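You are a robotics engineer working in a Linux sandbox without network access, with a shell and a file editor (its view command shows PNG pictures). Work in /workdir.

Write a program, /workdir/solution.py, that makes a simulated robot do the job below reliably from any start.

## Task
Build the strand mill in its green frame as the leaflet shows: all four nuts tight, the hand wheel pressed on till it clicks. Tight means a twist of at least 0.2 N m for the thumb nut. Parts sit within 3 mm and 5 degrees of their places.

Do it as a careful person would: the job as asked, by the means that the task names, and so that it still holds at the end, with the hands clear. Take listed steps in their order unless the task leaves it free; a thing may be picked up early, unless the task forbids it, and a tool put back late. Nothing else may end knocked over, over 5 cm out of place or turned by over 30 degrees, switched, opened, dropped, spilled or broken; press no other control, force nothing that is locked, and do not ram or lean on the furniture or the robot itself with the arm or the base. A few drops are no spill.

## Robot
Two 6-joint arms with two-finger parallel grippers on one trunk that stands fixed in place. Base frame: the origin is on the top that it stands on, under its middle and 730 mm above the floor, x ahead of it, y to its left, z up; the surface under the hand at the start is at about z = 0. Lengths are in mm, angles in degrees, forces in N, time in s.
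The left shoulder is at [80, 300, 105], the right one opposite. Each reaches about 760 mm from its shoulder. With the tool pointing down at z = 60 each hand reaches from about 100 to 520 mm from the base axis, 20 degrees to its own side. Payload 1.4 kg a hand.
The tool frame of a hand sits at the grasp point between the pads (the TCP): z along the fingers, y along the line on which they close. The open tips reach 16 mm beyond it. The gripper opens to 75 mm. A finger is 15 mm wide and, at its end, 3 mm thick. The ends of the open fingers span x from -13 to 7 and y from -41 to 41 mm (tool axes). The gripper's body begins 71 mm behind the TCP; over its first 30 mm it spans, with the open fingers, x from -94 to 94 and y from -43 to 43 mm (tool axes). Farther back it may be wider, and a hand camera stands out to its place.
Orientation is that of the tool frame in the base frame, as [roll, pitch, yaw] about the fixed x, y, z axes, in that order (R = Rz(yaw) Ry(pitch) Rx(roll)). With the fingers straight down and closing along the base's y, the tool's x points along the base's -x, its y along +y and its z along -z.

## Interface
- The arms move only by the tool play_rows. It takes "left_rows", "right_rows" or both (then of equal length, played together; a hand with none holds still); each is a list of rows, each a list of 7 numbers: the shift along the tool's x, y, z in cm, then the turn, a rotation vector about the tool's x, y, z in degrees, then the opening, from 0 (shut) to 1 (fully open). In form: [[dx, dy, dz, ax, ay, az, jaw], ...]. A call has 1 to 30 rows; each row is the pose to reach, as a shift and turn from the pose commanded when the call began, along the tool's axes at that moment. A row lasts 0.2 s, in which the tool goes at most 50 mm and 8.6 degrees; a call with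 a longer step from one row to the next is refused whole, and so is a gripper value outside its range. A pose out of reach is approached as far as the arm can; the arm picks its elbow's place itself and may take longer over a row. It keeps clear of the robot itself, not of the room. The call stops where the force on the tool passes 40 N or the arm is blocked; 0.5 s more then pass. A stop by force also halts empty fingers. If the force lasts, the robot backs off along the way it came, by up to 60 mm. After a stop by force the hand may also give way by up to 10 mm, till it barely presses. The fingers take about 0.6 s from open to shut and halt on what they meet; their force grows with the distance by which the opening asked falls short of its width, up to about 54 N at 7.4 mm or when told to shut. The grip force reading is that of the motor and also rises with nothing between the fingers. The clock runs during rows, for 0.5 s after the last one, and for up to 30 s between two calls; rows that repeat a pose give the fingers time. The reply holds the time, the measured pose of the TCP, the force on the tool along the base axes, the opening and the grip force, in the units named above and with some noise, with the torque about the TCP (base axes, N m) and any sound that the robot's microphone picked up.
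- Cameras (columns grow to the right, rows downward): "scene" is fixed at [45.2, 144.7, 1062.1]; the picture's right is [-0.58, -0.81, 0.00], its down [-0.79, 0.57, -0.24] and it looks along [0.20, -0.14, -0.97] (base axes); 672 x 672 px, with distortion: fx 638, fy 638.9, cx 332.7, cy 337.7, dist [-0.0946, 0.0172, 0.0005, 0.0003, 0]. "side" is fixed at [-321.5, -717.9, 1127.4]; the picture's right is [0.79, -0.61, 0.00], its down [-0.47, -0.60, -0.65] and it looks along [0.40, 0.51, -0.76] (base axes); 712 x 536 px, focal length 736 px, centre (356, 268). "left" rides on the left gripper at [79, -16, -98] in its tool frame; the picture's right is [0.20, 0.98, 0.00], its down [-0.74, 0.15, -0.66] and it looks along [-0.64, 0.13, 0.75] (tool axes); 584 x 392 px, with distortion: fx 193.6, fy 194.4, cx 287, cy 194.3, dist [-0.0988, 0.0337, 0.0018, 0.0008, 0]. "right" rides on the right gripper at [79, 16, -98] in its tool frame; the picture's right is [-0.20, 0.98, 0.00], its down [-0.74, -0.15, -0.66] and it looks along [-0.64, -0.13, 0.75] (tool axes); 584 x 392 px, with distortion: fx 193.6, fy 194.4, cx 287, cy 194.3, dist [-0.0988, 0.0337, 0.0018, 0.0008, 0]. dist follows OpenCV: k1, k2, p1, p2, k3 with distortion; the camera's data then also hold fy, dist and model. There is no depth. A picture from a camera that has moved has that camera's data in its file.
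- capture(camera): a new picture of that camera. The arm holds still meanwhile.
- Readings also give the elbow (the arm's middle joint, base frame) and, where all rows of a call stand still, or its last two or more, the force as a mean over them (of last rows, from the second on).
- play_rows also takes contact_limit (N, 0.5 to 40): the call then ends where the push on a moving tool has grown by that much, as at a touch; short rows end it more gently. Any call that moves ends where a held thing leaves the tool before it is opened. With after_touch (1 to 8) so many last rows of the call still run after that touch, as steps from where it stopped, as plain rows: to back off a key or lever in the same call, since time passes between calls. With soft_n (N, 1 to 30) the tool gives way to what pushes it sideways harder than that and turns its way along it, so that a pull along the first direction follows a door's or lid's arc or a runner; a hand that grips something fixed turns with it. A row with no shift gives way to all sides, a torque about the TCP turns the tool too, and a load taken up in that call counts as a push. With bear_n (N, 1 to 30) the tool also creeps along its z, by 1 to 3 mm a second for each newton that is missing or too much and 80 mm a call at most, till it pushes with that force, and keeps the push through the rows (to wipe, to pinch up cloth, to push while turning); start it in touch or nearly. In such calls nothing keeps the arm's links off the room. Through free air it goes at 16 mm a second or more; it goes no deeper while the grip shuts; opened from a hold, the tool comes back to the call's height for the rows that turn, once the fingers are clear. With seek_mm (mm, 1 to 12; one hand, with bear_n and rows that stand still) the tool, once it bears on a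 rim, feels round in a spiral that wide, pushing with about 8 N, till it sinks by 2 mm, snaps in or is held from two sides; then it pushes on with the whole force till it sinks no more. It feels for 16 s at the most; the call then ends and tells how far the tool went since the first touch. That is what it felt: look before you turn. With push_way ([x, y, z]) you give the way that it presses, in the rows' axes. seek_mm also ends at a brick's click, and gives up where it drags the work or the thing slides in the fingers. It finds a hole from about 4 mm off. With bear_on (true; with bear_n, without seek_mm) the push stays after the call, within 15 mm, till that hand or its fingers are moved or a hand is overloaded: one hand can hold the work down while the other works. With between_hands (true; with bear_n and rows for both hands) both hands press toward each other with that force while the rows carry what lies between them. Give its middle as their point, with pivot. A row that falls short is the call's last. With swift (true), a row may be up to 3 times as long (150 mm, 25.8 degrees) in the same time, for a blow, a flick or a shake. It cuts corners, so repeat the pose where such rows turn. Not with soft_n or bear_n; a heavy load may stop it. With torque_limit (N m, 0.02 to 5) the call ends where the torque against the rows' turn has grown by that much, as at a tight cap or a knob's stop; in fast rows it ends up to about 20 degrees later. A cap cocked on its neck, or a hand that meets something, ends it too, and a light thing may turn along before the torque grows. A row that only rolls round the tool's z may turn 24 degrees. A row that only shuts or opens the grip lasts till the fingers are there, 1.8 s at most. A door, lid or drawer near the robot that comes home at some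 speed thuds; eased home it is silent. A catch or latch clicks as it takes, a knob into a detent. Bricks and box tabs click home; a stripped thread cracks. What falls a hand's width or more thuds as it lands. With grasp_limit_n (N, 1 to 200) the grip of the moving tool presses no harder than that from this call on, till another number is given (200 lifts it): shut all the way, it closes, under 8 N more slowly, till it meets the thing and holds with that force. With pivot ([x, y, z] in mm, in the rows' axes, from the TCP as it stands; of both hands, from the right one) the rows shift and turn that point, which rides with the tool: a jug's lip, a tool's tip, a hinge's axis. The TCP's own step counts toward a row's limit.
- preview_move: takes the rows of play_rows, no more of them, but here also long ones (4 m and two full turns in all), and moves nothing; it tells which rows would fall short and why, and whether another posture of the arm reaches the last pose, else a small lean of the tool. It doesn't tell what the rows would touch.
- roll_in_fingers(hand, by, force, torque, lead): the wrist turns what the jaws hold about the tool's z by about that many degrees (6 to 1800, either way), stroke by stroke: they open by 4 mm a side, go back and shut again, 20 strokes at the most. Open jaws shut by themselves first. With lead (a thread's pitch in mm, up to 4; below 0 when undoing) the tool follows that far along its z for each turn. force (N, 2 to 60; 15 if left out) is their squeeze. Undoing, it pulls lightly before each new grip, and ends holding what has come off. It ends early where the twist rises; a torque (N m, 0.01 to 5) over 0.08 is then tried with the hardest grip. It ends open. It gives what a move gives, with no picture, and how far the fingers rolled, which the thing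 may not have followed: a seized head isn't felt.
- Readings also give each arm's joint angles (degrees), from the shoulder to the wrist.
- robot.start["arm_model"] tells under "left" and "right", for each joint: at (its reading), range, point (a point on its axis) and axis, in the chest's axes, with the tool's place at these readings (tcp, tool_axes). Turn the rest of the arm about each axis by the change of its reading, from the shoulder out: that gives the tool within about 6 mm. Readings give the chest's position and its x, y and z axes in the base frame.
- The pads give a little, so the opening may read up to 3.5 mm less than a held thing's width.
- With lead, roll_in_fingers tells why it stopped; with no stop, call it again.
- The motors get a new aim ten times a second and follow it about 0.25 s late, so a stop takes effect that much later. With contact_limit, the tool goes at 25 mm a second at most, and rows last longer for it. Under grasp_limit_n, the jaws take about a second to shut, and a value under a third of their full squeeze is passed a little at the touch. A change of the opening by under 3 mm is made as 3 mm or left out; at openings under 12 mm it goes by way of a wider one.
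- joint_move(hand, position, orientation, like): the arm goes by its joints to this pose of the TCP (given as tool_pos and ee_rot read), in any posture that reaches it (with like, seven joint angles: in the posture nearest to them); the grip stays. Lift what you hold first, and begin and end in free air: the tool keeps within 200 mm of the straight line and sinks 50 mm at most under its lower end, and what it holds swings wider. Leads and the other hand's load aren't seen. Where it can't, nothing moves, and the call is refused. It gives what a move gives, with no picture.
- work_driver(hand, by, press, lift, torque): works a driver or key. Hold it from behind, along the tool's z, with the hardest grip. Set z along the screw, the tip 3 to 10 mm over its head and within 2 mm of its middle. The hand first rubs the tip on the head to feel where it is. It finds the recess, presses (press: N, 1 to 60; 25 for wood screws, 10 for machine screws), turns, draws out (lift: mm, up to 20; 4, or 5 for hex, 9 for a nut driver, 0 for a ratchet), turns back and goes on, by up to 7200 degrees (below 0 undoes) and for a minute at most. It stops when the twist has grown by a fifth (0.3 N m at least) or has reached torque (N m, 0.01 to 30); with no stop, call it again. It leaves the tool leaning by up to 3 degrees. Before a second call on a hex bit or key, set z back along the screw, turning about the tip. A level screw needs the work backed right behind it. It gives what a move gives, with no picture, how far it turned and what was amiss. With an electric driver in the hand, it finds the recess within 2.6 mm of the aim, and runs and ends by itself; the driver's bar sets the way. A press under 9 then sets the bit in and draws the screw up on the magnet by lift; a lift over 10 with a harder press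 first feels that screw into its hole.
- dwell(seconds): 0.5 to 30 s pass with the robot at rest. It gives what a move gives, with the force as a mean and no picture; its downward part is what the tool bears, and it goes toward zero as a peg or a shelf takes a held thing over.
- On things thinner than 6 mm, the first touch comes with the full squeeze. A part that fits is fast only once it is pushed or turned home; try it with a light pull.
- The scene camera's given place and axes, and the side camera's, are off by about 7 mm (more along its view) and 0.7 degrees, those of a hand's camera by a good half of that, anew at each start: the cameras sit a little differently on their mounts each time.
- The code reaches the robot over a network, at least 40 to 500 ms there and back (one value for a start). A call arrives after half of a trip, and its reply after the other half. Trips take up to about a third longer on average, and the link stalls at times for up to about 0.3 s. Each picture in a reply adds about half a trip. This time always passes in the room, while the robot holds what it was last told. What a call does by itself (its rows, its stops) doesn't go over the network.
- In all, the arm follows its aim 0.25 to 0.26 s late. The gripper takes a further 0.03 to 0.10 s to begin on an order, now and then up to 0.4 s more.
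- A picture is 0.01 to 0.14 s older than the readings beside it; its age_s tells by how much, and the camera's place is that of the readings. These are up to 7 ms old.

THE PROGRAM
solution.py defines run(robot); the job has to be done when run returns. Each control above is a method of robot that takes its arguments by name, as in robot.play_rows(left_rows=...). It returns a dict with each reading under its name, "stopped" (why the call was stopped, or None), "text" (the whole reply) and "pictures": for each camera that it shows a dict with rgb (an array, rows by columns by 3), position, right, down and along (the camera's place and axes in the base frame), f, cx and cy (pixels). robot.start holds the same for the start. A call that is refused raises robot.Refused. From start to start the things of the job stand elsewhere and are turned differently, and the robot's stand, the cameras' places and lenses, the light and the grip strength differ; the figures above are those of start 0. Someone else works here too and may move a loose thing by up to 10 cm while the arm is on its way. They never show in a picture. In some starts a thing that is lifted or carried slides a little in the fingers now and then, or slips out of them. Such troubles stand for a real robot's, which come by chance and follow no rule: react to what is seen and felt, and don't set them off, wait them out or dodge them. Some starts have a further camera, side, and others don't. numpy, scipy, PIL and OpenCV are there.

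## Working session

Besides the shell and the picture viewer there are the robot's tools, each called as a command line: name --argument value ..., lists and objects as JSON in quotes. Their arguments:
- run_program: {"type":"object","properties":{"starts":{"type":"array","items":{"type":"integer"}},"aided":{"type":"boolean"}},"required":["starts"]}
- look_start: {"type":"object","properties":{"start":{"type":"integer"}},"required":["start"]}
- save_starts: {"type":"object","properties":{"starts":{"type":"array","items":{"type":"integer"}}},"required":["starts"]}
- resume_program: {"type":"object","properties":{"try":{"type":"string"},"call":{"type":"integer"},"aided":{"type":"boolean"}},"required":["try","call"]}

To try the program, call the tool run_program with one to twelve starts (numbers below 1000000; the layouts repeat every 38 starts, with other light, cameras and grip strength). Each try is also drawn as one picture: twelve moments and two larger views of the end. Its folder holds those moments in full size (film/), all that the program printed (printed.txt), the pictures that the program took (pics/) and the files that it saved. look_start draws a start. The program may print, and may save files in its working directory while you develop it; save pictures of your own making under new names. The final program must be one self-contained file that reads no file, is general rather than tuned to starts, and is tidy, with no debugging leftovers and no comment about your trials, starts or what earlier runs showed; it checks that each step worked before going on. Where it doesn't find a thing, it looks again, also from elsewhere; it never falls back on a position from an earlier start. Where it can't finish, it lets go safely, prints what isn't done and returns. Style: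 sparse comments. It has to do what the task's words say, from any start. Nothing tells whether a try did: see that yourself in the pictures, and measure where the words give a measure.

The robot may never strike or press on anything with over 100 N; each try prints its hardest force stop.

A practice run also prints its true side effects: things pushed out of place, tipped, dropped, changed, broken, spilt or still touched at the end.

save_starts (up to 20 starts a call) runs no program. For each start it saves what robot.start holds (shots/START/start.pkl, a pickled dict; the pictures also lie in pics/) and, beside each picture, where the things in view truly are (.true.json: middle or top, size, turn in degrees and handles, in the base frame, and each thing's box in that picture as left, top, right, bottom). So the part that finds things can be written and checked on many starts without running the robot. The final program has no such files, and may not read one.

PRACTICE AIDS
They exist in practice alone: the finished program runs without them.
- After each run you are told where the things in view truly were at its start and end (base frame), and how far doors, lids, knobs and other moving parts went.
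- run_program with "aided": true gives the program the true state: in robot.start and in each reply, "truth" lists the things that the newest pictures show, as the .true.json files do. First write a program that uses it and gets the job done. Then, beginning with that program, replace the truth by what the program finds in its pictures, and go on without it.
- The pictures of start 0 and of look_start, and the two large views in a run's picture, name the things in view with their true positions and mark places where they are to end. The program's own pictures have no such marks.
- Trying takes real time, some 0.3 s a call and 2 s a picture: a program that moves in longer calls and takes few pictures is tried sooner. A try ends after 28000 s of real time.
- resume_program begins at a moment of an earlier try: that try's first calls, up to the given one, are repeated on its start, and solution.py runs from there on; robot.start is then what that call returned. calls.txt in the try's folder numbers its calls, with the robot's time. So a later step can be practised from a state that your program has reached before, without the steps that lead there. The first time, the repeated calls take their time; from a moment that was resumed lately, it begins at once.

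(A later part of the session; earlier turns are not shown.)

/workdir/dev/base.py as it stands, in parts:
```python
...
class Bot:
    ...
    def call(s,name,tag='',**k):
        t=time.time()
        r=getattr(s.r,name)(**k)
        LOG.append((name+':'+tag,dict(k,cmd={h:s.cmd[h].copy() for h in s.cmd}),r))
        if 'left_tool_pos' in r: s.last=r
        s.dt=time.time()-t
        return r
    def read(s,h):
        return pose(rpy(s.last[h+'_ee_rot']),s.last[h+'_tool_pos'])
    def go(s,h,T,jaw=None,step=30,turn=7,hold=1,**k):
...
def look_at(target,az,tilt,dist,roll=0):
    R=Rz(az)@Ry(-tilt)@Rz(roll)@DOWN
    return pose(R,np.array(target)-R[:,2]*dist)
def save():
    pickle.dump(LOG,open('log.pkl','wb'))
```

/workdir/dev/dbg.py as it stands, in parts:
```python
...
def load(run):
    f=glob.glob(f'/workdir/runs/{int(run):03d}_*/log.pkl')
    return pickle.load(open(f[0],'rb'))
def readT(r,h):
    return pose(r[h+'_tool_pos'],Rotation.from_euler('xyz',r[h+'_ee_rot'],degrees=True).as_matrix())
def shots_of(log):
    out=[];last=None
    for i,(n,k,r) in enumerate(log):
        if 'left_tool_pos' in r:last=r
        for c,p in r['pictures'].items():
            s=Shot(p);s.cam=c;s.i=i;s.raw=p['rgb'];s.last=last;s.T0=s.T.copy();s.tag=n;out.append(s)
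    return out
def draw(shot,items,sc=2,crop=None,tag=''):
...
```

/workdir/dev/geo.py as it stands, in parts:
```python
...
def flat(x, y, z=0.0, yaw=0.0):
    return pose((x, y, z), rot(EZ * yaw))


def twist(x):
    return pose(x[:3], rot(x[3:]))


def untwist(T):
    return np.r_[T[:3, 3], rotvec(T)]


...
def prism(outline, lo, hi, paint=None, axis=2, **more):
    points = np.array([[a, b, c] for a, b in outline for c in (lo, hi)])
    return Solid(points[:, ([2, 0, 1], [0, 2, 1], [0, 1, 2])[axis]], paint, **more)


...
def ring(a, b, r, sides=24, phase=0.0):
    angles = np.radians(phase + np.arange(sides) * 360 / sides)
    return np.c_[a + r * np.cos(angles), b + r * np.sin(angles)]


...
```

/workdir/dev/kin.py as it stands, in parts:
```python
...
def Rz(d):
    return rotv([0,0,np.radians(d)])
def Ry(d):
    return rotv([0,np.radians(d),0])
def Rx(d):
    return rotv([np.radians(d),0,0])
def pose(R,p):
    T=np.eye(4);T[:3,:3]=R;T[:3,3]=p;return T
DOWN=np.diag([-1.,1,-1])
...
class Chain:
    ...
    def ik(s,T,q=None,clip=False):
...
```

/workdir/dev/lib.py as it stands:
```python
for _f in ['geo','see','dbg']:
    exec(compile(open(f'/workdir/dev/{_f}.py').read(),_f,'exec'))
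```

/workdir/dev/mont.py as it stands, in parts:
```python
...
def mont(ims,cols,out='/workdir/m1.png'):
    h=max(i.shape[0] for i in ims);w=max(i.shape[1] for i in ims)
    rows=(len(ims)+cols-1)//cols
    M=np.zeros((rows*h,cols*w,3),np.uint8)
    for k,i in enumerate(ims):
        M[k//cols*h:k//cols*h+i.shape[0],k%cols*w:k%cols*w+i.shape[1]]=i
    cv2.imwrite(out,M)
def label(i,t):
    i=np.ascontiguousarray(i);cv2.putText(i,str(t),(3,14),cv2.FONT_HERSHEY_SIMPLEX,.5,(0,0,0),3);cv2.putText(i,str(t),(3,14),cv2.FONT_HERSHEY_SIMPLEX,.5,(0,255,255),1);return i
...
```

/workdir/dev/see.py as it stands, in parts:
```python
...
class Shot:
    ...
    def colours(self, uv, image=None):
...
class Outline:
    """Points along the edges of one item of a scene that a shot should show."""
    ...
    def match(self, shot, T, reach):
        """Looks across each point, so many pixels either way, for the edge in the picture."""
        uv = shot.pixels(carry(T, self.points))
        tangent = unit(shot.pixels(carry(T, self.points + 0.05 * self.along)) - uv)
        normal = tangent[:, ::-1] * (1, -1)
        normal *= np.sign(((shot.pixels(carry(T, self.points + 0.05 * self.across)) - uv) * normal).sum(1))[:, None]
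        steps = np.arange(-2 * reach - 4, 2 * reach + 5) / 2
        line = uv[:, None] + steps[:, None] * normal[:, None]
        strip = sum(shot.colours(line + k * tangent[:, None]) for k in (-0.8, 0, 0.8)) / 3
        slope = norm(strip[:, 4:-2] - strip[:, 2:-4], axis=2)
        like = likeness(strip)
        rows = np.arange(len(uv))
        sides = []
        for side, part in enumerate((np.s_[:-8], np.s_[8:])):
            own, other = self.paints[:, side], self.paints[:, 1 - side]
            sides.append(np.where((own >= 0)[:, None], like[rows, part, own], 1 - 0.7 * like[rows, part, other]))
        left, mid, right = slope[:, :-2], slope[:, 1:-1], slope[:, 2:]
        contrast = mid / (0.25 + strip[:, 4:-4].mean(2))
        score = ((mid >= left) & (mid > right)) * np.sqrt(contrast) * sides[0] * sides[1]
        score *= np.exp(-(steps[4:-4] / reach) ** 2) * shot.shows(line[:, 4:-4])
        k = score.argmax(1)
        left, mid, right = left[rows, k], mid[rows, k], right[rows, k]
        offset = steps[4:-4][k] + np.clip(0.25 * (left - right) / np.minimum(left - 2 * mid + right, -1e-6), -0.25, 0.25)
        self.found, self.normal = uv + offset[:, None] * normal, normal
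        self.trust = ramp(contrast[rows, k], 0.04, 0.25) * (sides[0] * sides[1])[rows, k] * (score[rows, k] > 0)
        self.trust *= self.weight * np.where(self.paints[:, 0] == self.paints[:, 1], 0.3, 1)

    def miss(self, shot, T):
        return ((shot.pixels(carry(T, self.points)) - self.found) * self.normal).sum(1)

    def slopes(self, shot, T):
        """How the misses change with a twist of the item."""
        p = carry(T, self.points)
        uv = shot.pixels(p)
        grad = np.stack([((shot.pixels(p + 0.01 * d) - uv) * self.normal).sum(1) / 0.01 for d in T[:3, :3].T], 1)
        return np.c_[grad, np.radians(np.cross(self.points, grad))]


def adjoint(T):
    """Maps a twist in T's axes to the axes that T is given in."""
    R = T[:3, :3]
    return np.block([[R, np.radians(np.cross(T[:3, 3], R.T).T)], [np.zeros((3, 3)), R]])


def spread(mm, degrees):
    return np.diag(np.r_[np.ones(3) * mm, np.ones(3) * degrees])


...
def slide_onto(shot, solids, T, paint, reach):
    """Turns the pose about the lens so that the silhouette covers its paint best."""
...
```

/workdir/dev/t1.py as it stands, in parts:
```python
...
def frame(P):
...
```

View /workdir/m1.png

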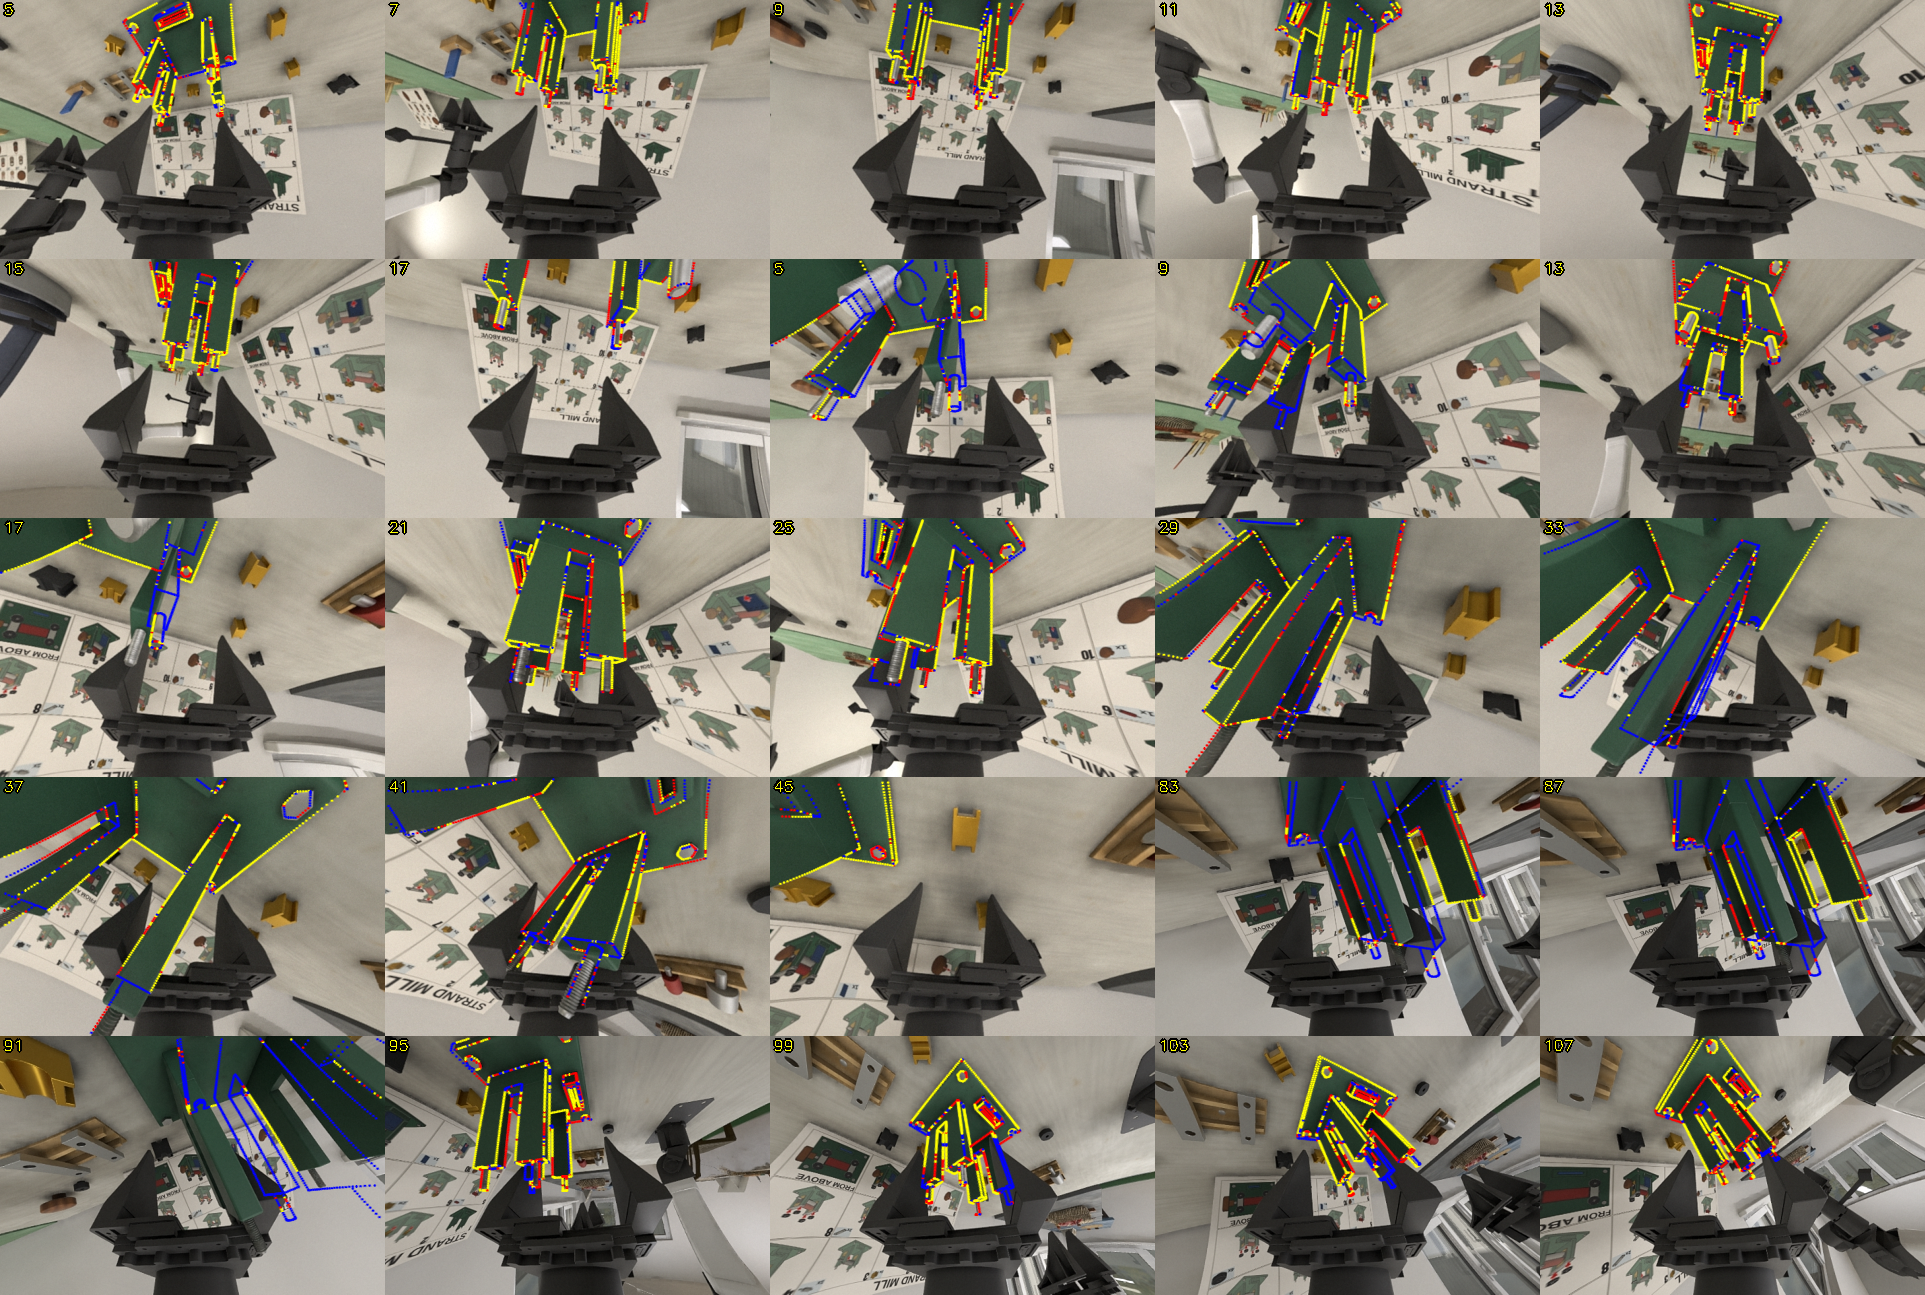

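```bash
cd /workdir/dev && cat > ba.py <<'EOF'
from lib import *
def allsolids(S): return list(S)+[c for s in S for c in s.cuts]
def bundle(make,P,free,views,reaches,extra=None,doubt=None,verbose=True,sig=3.0,bias=True,occ=None):
    """views: list of [shot,T]; refines P[free] and the poses"""
    P=dict(P);P0=dict(P);b=0.0
    for reach in reaches:
        S=make(P);A=allsolids(S)
        pert=[allsolids(make(dict(P,**{k:P[k]+0.01}))) for k in free]
        data=[]
        for v in views:
            s,T=v[:2]
            scene=[(S,T)]+(occ(s) if occ else [])
            o=Outline(s,scene,0,2.0)
            if len(o.points)<8: continue
            o.match(s,T,reach)
            E=np.concatenate([x.edges for x in A])
            allp=np.vstack([x.points for x in A]);off=np.cumsum([0]+[len(x.points) for x in A])
            ia=np.array([off[k]+norm(A[k].points-E[e,0],axis=1).argmin() for e,k in zip(o.edge,o.source)])
            ib=np.array([off[k]+norm(A[k].points-E[e,1],axis=1).argmin() for e,k in zip(o.edge,o.source)])
            dP=[]
            for Q in pert:
                d=(np.vstack([x.points for x in Q])-allp)/0.01
                dP.append(d[ia]*(1-o.share[:,None])+d[ib]*o.share[:,None])
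            J=o.slopes(s,T);Jp=np.stack([(J[:,:3]*d).sum(1) for d in dP],1) if free else np.zeros((len(J),0))
            l=[s.colours((o.found+k*o.normal)[:,None]).mean((1,2)) for k in(-2,2)]
            con=(l[1]-l[0])/(l[1]+l[0]+1e-3)
            data.append((v,o,o.miss(s,T),J,np.c_[Jp,con*bias]))
        n=len(free)+1;x=np.zeros(n);x[-1]=b;dz=[np.zeros(6) for _ in data]
        for scale in np.array([1,.6,.35,.25])*reach:
            H=np.eye(n)/sig**2;g=np.r_[[(P[k]-P0[k])/sig**2 for k in free],0]*1.0;keep=[]
            for (v,o,m,J,Jp),z in zip(data,dz):
                r=m+J@z+Jp@x;w=o.trust/(1+(r/scale)**2)**2/0.5**2
                Hz=J.T@(J*w[:,None])+np.diag([.01]*3+[.05]*3);gz=J.T@(w*m);B=J.T@(Jp*w[:,None])
                if len(v)>2:
                    W=v[3];e=untwist(inv(v[2])@v[1]);Hz+=W;gz+=W@e
                H+=Jp.T@(Jp*w[:,None])-B.T@np.linalg.solve(Hz,B);g+=Jp.T@(w*m)-B.T@np.linalg.solve(Hz,gz);keep.append((Hz,gz,B))
            x=-np.linalg.solve(H,g);dz=[-np.linalg.solve(Hz,gz+B@x) for Hz,gz,B in keep]
        for k,d in zip(free,x):P[k]+=d
        b=x[-1];res=[]
        for (v,o,m,J,Jp),z in zip(data,dz):
            v[1]=v[1]@twist(z);r=m+J@z+Jp@x;res.append(r[o.trust>.3]);v[0].o=o
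        res=np.concatenate(res)
        if verbose:print('reach',reach,'mad %.3f'%(1.48*np.median(np.abs(res))),'bias %.2f'%b,len(res))
    sd=np.sqrt(np.diag(inv(H)))
    if verbose:print(' '.join('%s=%.2f(%.2f)'%(k,P[k],e) for k,e in zip(free,sd)))
    return P
EOF
cat > t3.py <<'EOF'
from t1 import *
from ba import bundle
V=[list(v) for v in pickle.load(open('fr.pkl','rb'))]
good=[0,1,2,3,4,5,6,9,11,12,13,17,21,22,23,24]
free=[k for k in P if k not in('bev','by','bz','hp')]
P=bundle(frame,P,free,[V[i] for i in good],(8,6,6,4,4,3,3,2))
for i,v in enumerate(V):
    s=v[0];tool=readT(s.last,s.cam)
    if i in good: print(i,s.cam,untwist(s.T@v[1]))
M={c:np.mean([untwist(V[i][0].T@V[i][1]) for i in good if V[i][0].cam==c],0) for c in('left','right')}
F=frame(P)
for i,v in enumerate(V):
    if i in good: continue
    s=v[0];best=None;rng=np.random.default_rng(0)
    for k in range(12):
        Mi=twist(M[s.cam]+(k>0)*rng.normal(size=6)*[4,4,4,0,0,0])
        D=adjoint(inv(Mi)@readT(s.last,s.cam))@spread(6,2)
        f=Fit(s,[(F,inv(s.T)@Mi)],0,D,(24,16,10,6,4,3))
        if best is None or f.count>best.count:best=f
    v[1]=best.T;print(i,best.score)
P=bundle(frame,P,free+['hp'],V,(4,4,3,3,2,2))
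mont([draw(s,[(s.o,T)],.66) for s,T in V],5)
pickle.dump((P,V),open('fr2.pkl','wb'))
EOF
python3 t3.py
```

```text
reach 8 mad 0.319 bias -0.55 6264
reach 6 mad 0.283 bias -0.49 6262
reach 6 mad 0.279 bias -0.48 6271
reach 4 mad 0.246 bias -0.47 6139
reach 4 mad 0.247 bias -0.46 6150
reach 3 mad 0.230 bias -0.46 6071
reach 3 mad 0.230 bias -0.46 6090
reach 2 mad 0.214 bias -0.46 6028
bx0=-74.90(0.05) bx1=49.72(0.06) y0=39.30(0.03) y1=51.04(0.03) x1=37.07(0.02) x0=10.45(0.02) z0=44.05(0.11) z1=127.38(0.08) sx=26.13(0.02) sr=2.87(0.01) sz=146.78(0.10) hx=50.72(0.05) hy=68.24(0.06) hr=6.45(0.04) hz=15.33(0.15) px=-58.31(0.04) pw=9.87(0.04) py=27.02(0.09) pz=30.63(0.11) qw=3.59(0.04) qy=20.74(0.15)
0 left [340.48 104.77   1.69  -0.32  -0.33   1.4 ]
1 left [339.01 101.65   4.43  -0.94  -0.03   1.12]
2 left [341.96 101.88   4.95  -1.3   -0.43   1.22]
3 left [336.43 104.79   2.32  -0.13   0.43   1.09]
4 left [333.29 106.85   0.33   0.47   0.29   0.77]
5 left [331.49 107.75   0.36   0.76   0.72   0.65]
6 left [342.07 100.96   3.87  -1.11  -0.59   1.56]
9 left [333.9  104.72   1.51  -0.28  -0.25   1.06]
11 left [332.5  104.3    1.43  -0.05   0.22   0.81]
12 left [335.64 103.79   1.91  -0.21   0.15   1.32]
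13 left [338.62 103.15   2.7   -0.29   0.1    1.  ]
17 left [340.76 106.23  -5.98   0.87  -0.58   1.3 ]
21 right [349.41  94.65  -6.56  -1.7    1.71   2.12]
22 right [340.67  87.58  -1.58  -2.09   3.03   2.6 ]
23 right [334.07  91.73  -5.43  -1.63   2.54   2.57]
24 right [341.68  93.98  -6.67  -1.16   1.81   1.71]
7 0.6002176393801427
8 0.540166273125406
10 0.6643509470764165
14 0.5259990811037226
15 0.6090241951070806
16 0.548120652391434
18 0.5259122826641605
19 0.5334799956674411
20 0.5518483810352908
reach 4 mad 0.247 bias -0.48 10962
reach 4 mad 0.247 bias -0.48 10947
reach 3 mad 0.231 bias -0.49 10770
reach 3 mad 0.232 bias -0.49 10767
reach 2 mad 0.215 bias -0.49 10646
reach 2 mad 0.213 bias -0.50 10638
bx0=-74.93(0.04) bx1=49.66(0.04) y0=39.28(0.02) y1=51.09(0.02) x1=37.10(0.01) x0=10.48(0.01) z0=43.88(0.07) z1=127.38(0.04) sx=26.13(0.02) sr=2.89(0.01) sz=146.37(0.06) hx=50.65(0.04) hy=68.38(0.03) hr=6.55(0.03) hz=15.33(0.09) px=-58.33(0.03) pw=9.86(0.04) py=27.09(0.07) pz=30.68(0.09) qw=3.62(0.03) qy=20.74(0.10) hp=-0.82(0.53)
```

View /workdir/m1.png

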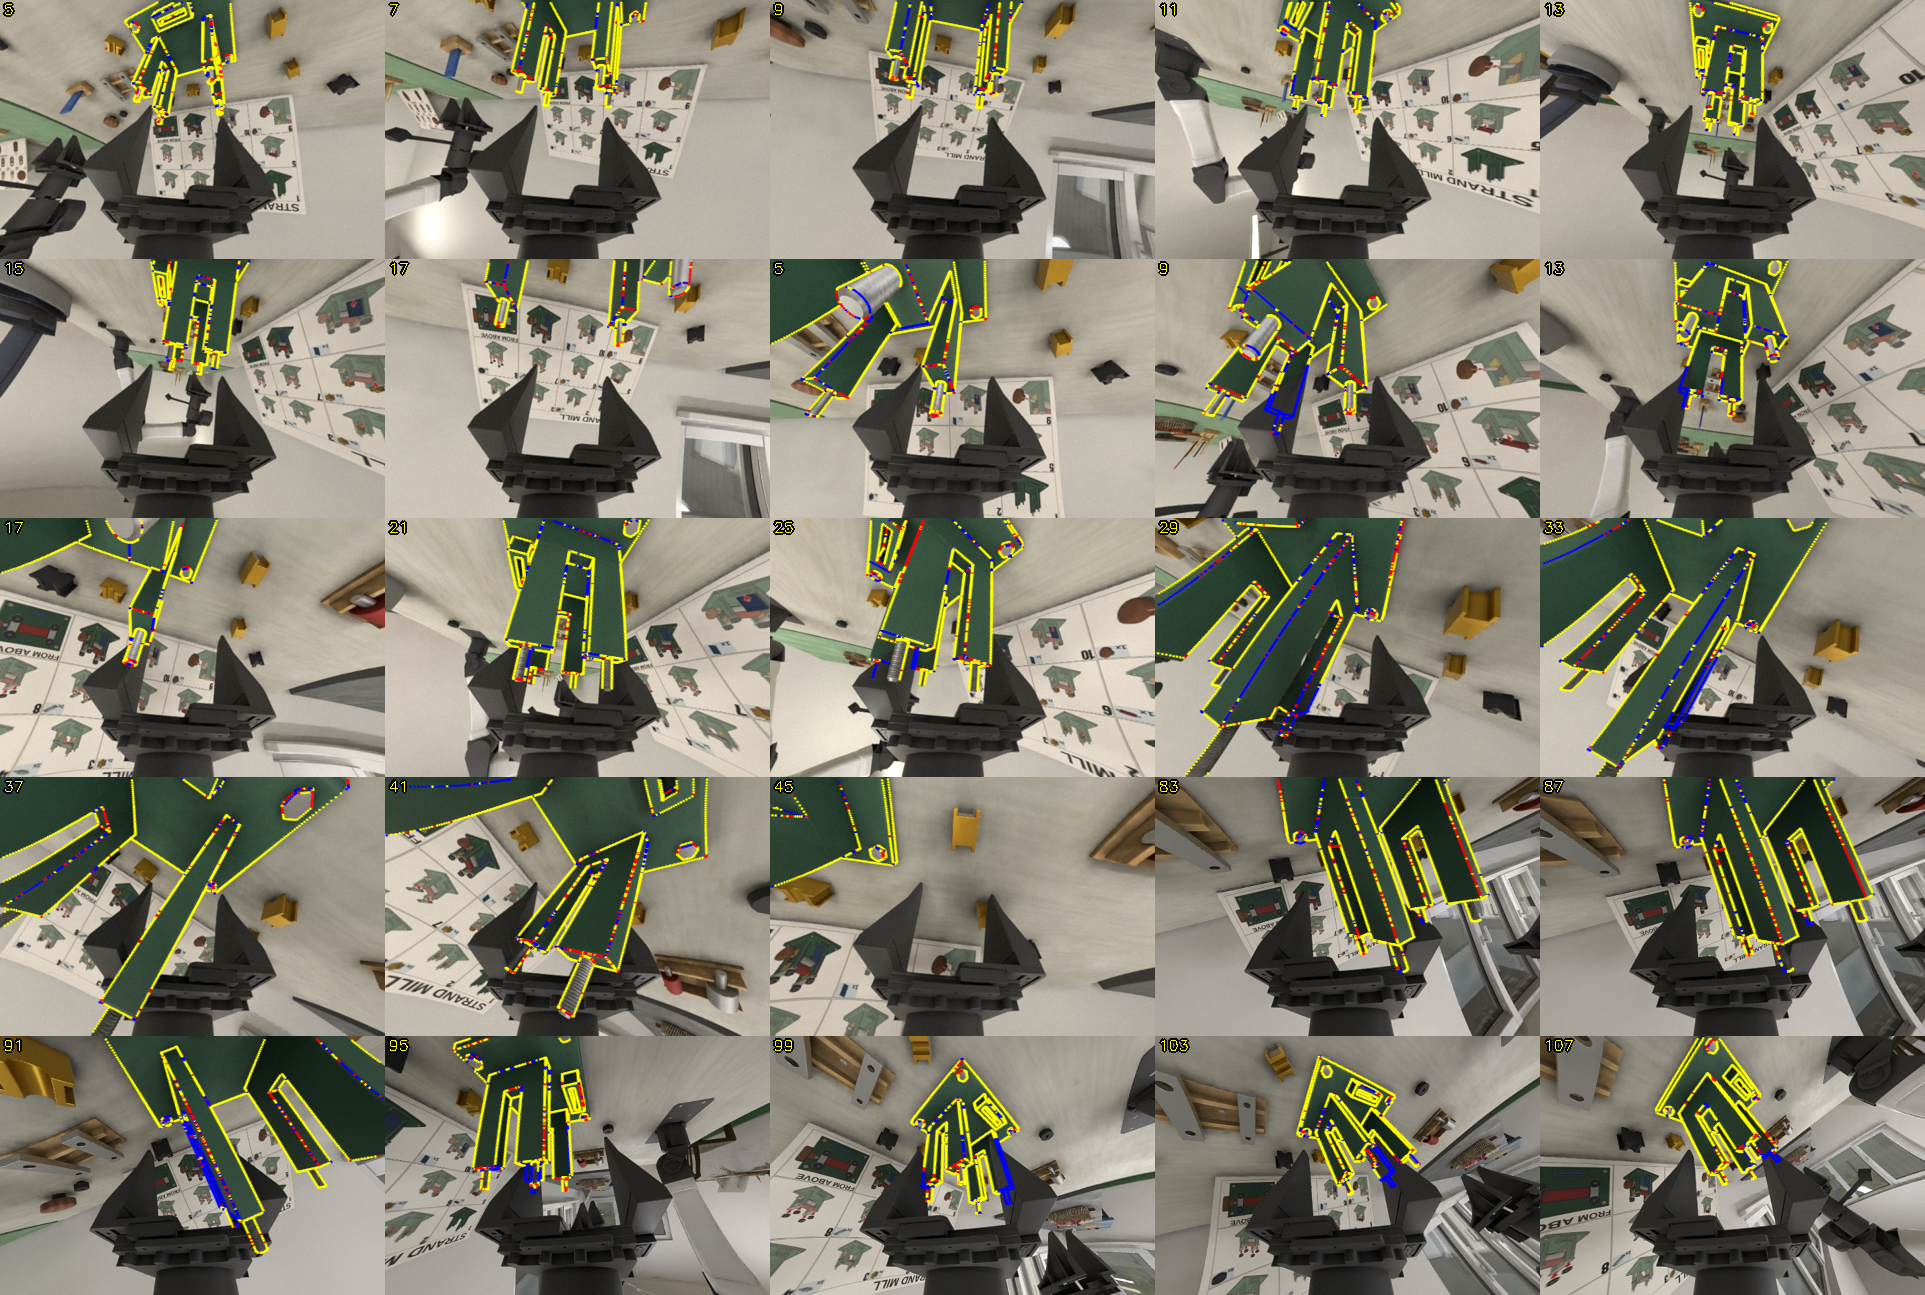

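```bash
cd /workdir/dev && python3 - <<'EOF'
s=open('see.py').read()
s=s.replace("""        slope = norm(strip[:, 4:-2] - strip[:, 2:-4], axis=2)
""","""        light = strip ** 2.2
        slope = norm(light[:, 4:-2] - light[:, 2:-4], axis=2)
""")
s=s.replace("contrast = mid / (0.25 + strip[:, 4:-4].mean(2))","contrast = norm(strip[:, 5:-3] - strip[:, 3:-5], axis=2) / (0.25 + strip[:, 4:-4].mean(2))")
open('see.py','w').write(s)
EOF
cat > t4.py <<'EOF'
from t1 import *
from ba import bundle
P,V=pickle.load(open('fr2.pkl','rb'))
P['sx']=26;P['hp']=0
free=[k for k in P if k not in('bev','sx','hp')]
for bev in (0.6,1.0,1.4):
    P['bev']=bev
    P=bundle(frame,P,free,V,(2,2),verbose=False)
    P=bundle(frame,P,free,V,(2,))
pickle.dump((P,V),open('fr3.pkl','wb'))
S=shots_of(load(5))
D={s.i:s for s in S}
def cr(i,x,y,w=110,sc=5):
    im=D[i].raw[max(0,y-w//2):max(0,y-w//2)+w,x-w//2:x+w//2,::-1]
    im=(255*(im/255.)**0.7).astype(np.uint8)
    return label(cv2.resize(im,None,fx=600/w,fy=600/w,interpolation=cv2.INTER_CUBIC),i)
mont([cr(29,480,140),cr(45,297,80),cr(91,60,50,120),cr(49,283,80,170),cr(53,272,90,170),cr(9,295,195,100)],3)
EOF
python3 t4.py
```

```text
reach 2 mad 0.205 bias 0.05 10353
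bx0=-74.54(0.06) bx1=49.30(0.05) by=79.55(0.05) bz=10.21(0.13) y0=39.19(0.03) y1=50.76(0.03) x1=36.84(0.02) x0=10.53(0.01) z0=43.84(0.14) z1=126.95(0.15) sr=2.85(0.01) sz=145.97(0.16) hx=50.37(0.05) hy=68.04(0.05) hr=6.61(0.03) hz=15.25(0.14) px=-58.08(0.05) pw=9.72(0.04) py=26.90(0.07) pz=30.77(0.15) qw=3.63(0.03) qy=20.68(0.10)
reach 2 mad 0.180 bias 0.07 10310
bx0=-74.61(0.06) bx1=49.43(0.05) by=79.59(0.05) bz=10.44(0.13) y0=39.08(0.03) y1=50.85(0.03) x1=36.92(0.02) x0=10.43(0.01) z0=44.15(0.14) z1=127.23(0.15) sr=2.85(0.01) sz=146.14(0.16) hx=50.39(0.04) hy=68.00(0.05) hr=6.70(0.03) hz=15.25(0.14) px=-58.09(0.05) pw=9.80(0.04) py=26.96(0.07) pz=31.02(0.15) qw=3.62(0.03) qy=20.66(0.10)
reach 2 mad 0.167 bias 0.09 10296
bx0=-74.68(0.06) bx1=49.56(0.05) by=79.64(0.05) bz=10.69(0.13) y0=38.98(0.03) y1=50.94(0.03) x1=37.01(0.02) x0=10.32(0.01) z0=44.48(0.14) z1=127.52(0.15) sr=2.86(0.01) sz=146.32(0.16) hx=50.45(0.04) hy=67.98(0.05) hr=6.71(0.03) hz=15.36(0.14) px=-58.09(0.05) pw=9.88(0.04) py=27.04(0.07) pz=31.26(0.15) qw=3.61(0.03) qy=20.64(0.11)
```

View /workdir/m1.png

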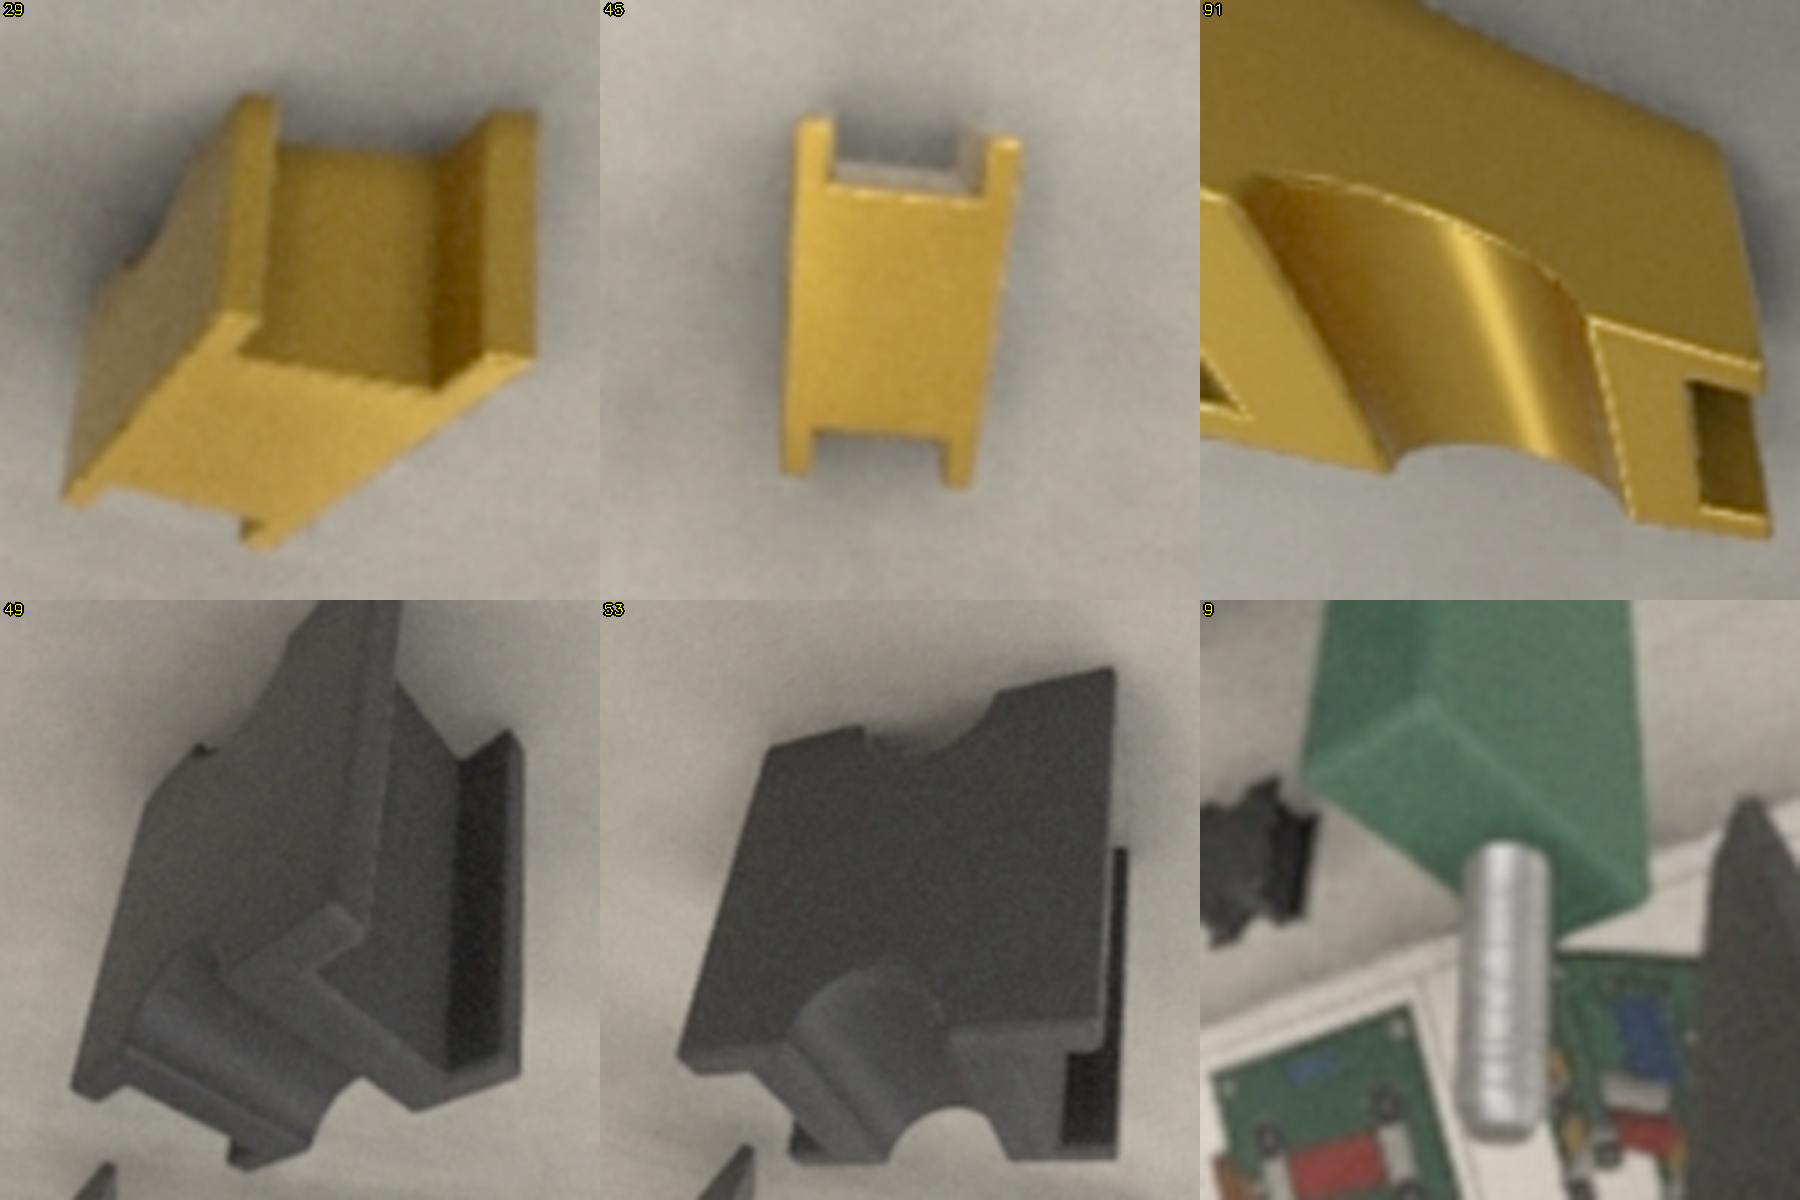

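```bash
cd /workdir/dev && cat > t5.py <<'EOF'
from lib import *
from ba import bundle
def block(P,paint,grooves):
    h=P['h']
    cuts=[box(sorted((s*P['c'],s*P['w'])),pm(P['g']),pm(h)) for s in(-1,1)]
    for s in grooves:
        cuts.append(prism([(x,s*(h+z)) for x,z in ring(0,0,P['r'],20) if z<1e-6],-P['t'],P['t'],axis=1))
    return [box(pm(P['w']),pm(P['t']),pm(h),paint,bevel=P['bev'],cuts=cuts)]
def grab(D,ids,S,pos,yaw,paint,doubt=(12,12,12,3,3,10)):
    V=[]
    for i in ids:
        s=D[i];T=inv(s.T)@flat(*pos,yaw);best=None;rng=np.random.default_rng(0)
        for k in range(8):
            T0=T@twist((k>0)*rng.normal(size=6)*doubt*.5)
            T1=slide_onto(s,S,T0,paint,50)
            f=Fit(s,[(S,T1)],0,np.diag(doubt),(12,8,5,3,2),mean=T)
            if best is None or f.count>best.count:best=f
        print(i,'%.2f'%best.score,untwist(inv(flat(*pos,yaw))@s.T@best.T));V.append([s,best.T])
    return V
if __name__=='__main__':
    D={s.i:s for s in shots_of(load(5))}
    print([(i,s.cam[0]) for i,s in D.items()])
    P=dict(h=15.5,c=10,w=14.5,g=6.5,t=9.5,r=6,bev=.5)
    mk=lambda P:block(P,'black',(1,-1))
    V=grab(D,[49,53,57,61],mk(P),(502,403,15.5),-126+90,'black')
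    P=bundle(mk,P,['c','w','g','t','r'],V,(4,3,2,2))
    ims=[draw(s,[(s.o,T)],2.5,crop=450) for s,T in V]
    P['h']=13;mk=lambda P:block(P,'brass',(-1,))
    V=grab(D,[29,33,37,45],mk(P),(341,252,13),-84+90,'brass')
    P=bundle(mk,P,['c','w','g','t'],V,(4,3,2,2))
    ims+=[draw(s,[(s.o,T)],4,crop=450) for s,T in V]
    mont(ims,4)
EOF
python3 t5.py
```

```text
[(0, 's'), (5, 'l'), (9, 'l'), (13, 'l'), (17, 'l'), (21, 'l'), (25, 'l'), (29, 'l'), (33, 'l'), (37, 'l'), (41, 'l'), (45, 'l'), (49, 'l'), (53, 'l'), (57, 'l'), (61, 'l'), (65, 'l'), (69, 'l'), (73, 'l'), (77, 'l'), (83, 'r'), (87, 'r'), (91, 'r'), (95, 'r'), (99, 'r'), (103, 'r'), (107, 'r'), (111, 'r'), (115, 'r'), (119, 'r'), (123, 'r'), (127, 'r'), (131, 'r')]
49 0.71 [ 5.35  0.03  0.49  0.53 -0.1   1.63]
53 0.72 [ 5.15  3.11  0.63  1.32 -0.41  1.77]
57 0.73 [ 3.48  5.57 -0.56  1.59  0.26  1.63]
61 0.75 [ 5.97 -3.06 -0.21  0.58  0.03  1.21]
reach 4 mad 0.174 bias -0.18 963
reach 3 mad 0.157 bias -0.21 970
reach 2 mad 0.145 bias -0.23 967
reach 2 mad 0.144 bias -0.24 968
c=9.82(0.04) w=14.53(0.03) g=6.47(0.02) t=9.35(0.03) r=5.53(0.02)
29 0.41 [ 0.38 -6.38  0.49  0.06 -0.65  1.49]
33 0.43 [ 1.23 -5.7   0.31 -0.44 -0.    1.05]
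37 0.51 [ 1.99 -4.93  0.27 -0.94  0.22  1.02]
45 0.47 [ 2.33 -2.34 -6.69  3.58 -1.33  1.28]
reach 4 mad 0.310 bias 0.77 310
reach 3 mad 0.306 bias 0.73 284
reach 2 mad 0.262 bias 0.77 301
reach 2 mad 0.218 bias 0.65 264
c=9.88(0.11) w=14.47(0.14) g=6.48(0.06) t=9.37(0.08)
```

View /workdir/m1.png

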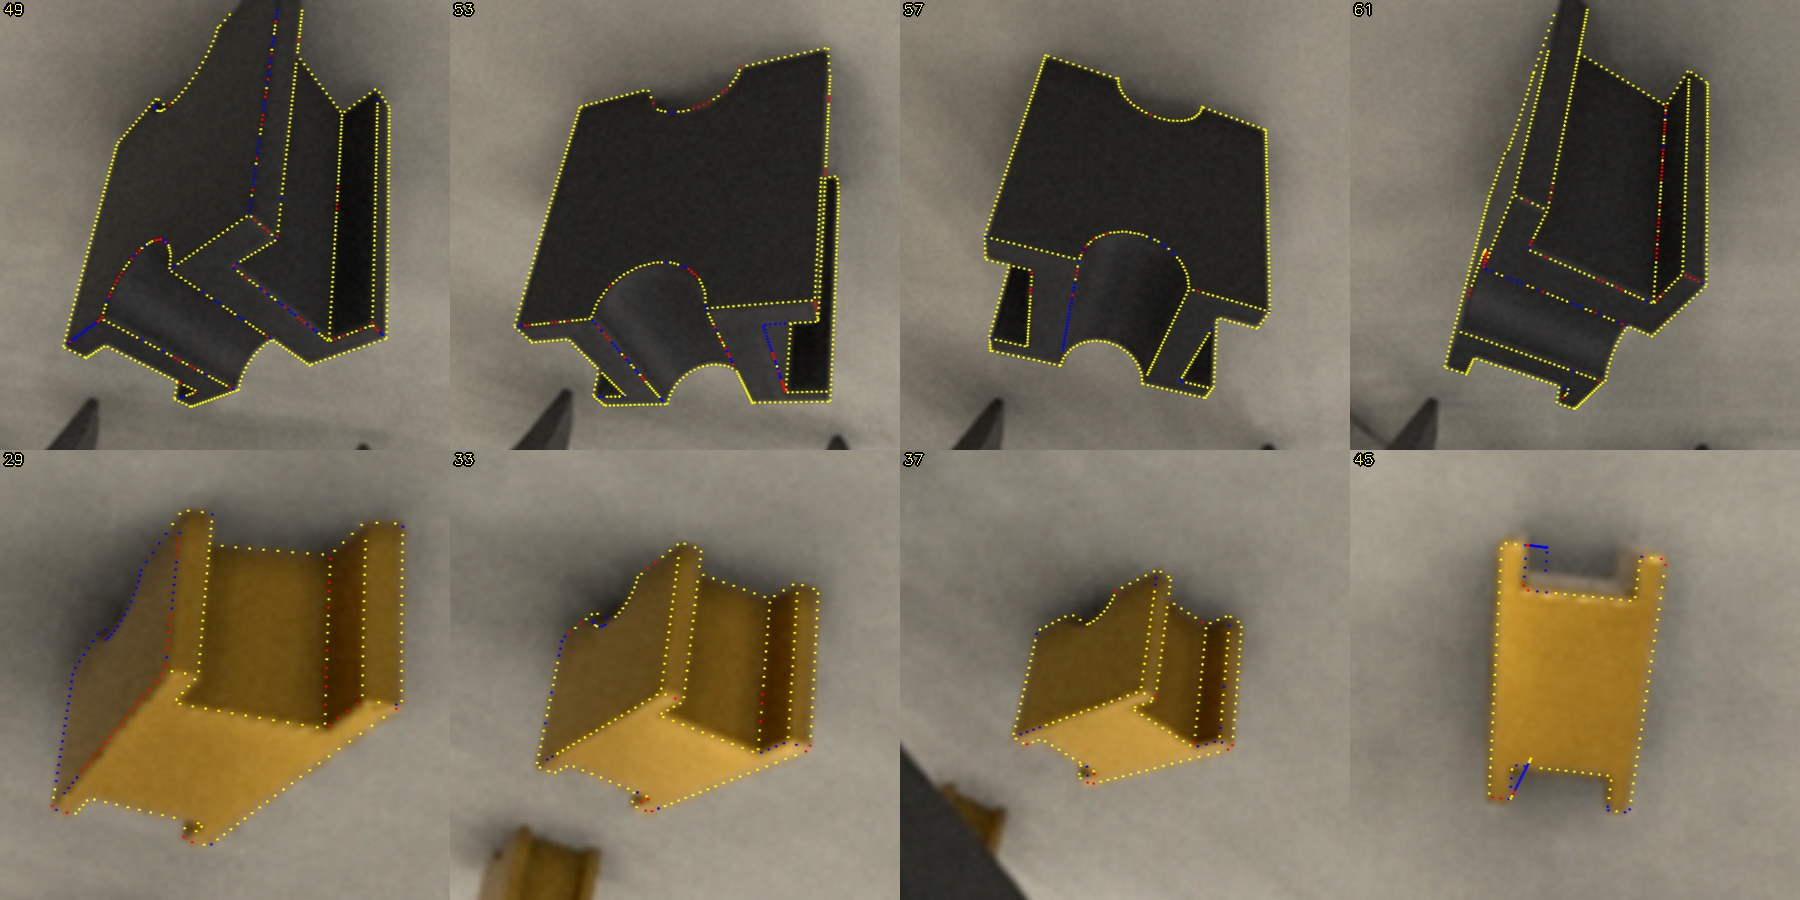

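```bash
cd /workdir/dev && cat > e3.py <<'EOF'
def run(robot):
    np.set_printoptions(precision=2,suppress=True,linewidth=200)
    b=Bot(robot)
    rng=np.random.default_rng(1)
    bars=[t['centre'] for t in robot.start['truth'] if t['name']=='clamp bar']
    M=np.mean(bars,0)+[-30,175,-18]
    try:
        for h,sg in (('left',1),('right',-1)):
            b.go(h,look_at([280,sg*380,200],sg*20,20,0),jaw=1)
        b.call('capture',camera='scene')
        for h,sg in (('left',1),('right',-1)):
            c=np.array([79,-16*sg,-98.]);n=0
            while n<36:
                p=M+[rng.uniform(-170,30),sg*rng.uniform(-60,200),rng.uniform(175,215)]
                d=M-p
                R=Rz(rng.uniform(-100,100))@Ry(-rng.uniform(-10,40))@Rx(rng.uniform(-20,20))@DOWN
                T=pose(R,p);cam=p+R@c
                v=R.T@(M+[0,0,70]-cam);v/=np.linalg.norm(v)
                if cam[2]<195 or not(-.65<v[0]<-.1 and abs(v[1])<.6):continue
                q,e=b.chain[h].ik(T,clip=True)
                if e>.5 or q[2]<25 or (q-b.chain[h].rng[:,0]).min()<4 or (b.chain[h].rng[:,1]-q).min()<4:continue
                r=b.go(h,T,hold=2);n+=1
                if r['stopped']:
                    print(r['stopped']); b.cmd[h]=b.read(h)
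                b.call('capture',tag='cal',camera=h)
            b.go(h,look_at([280,sg*380,200],sg*20,20,0))
    finally:
        save()
EOF
cat kin.py base.py e3.py > ../solution.py
```

```text
(no output)
```

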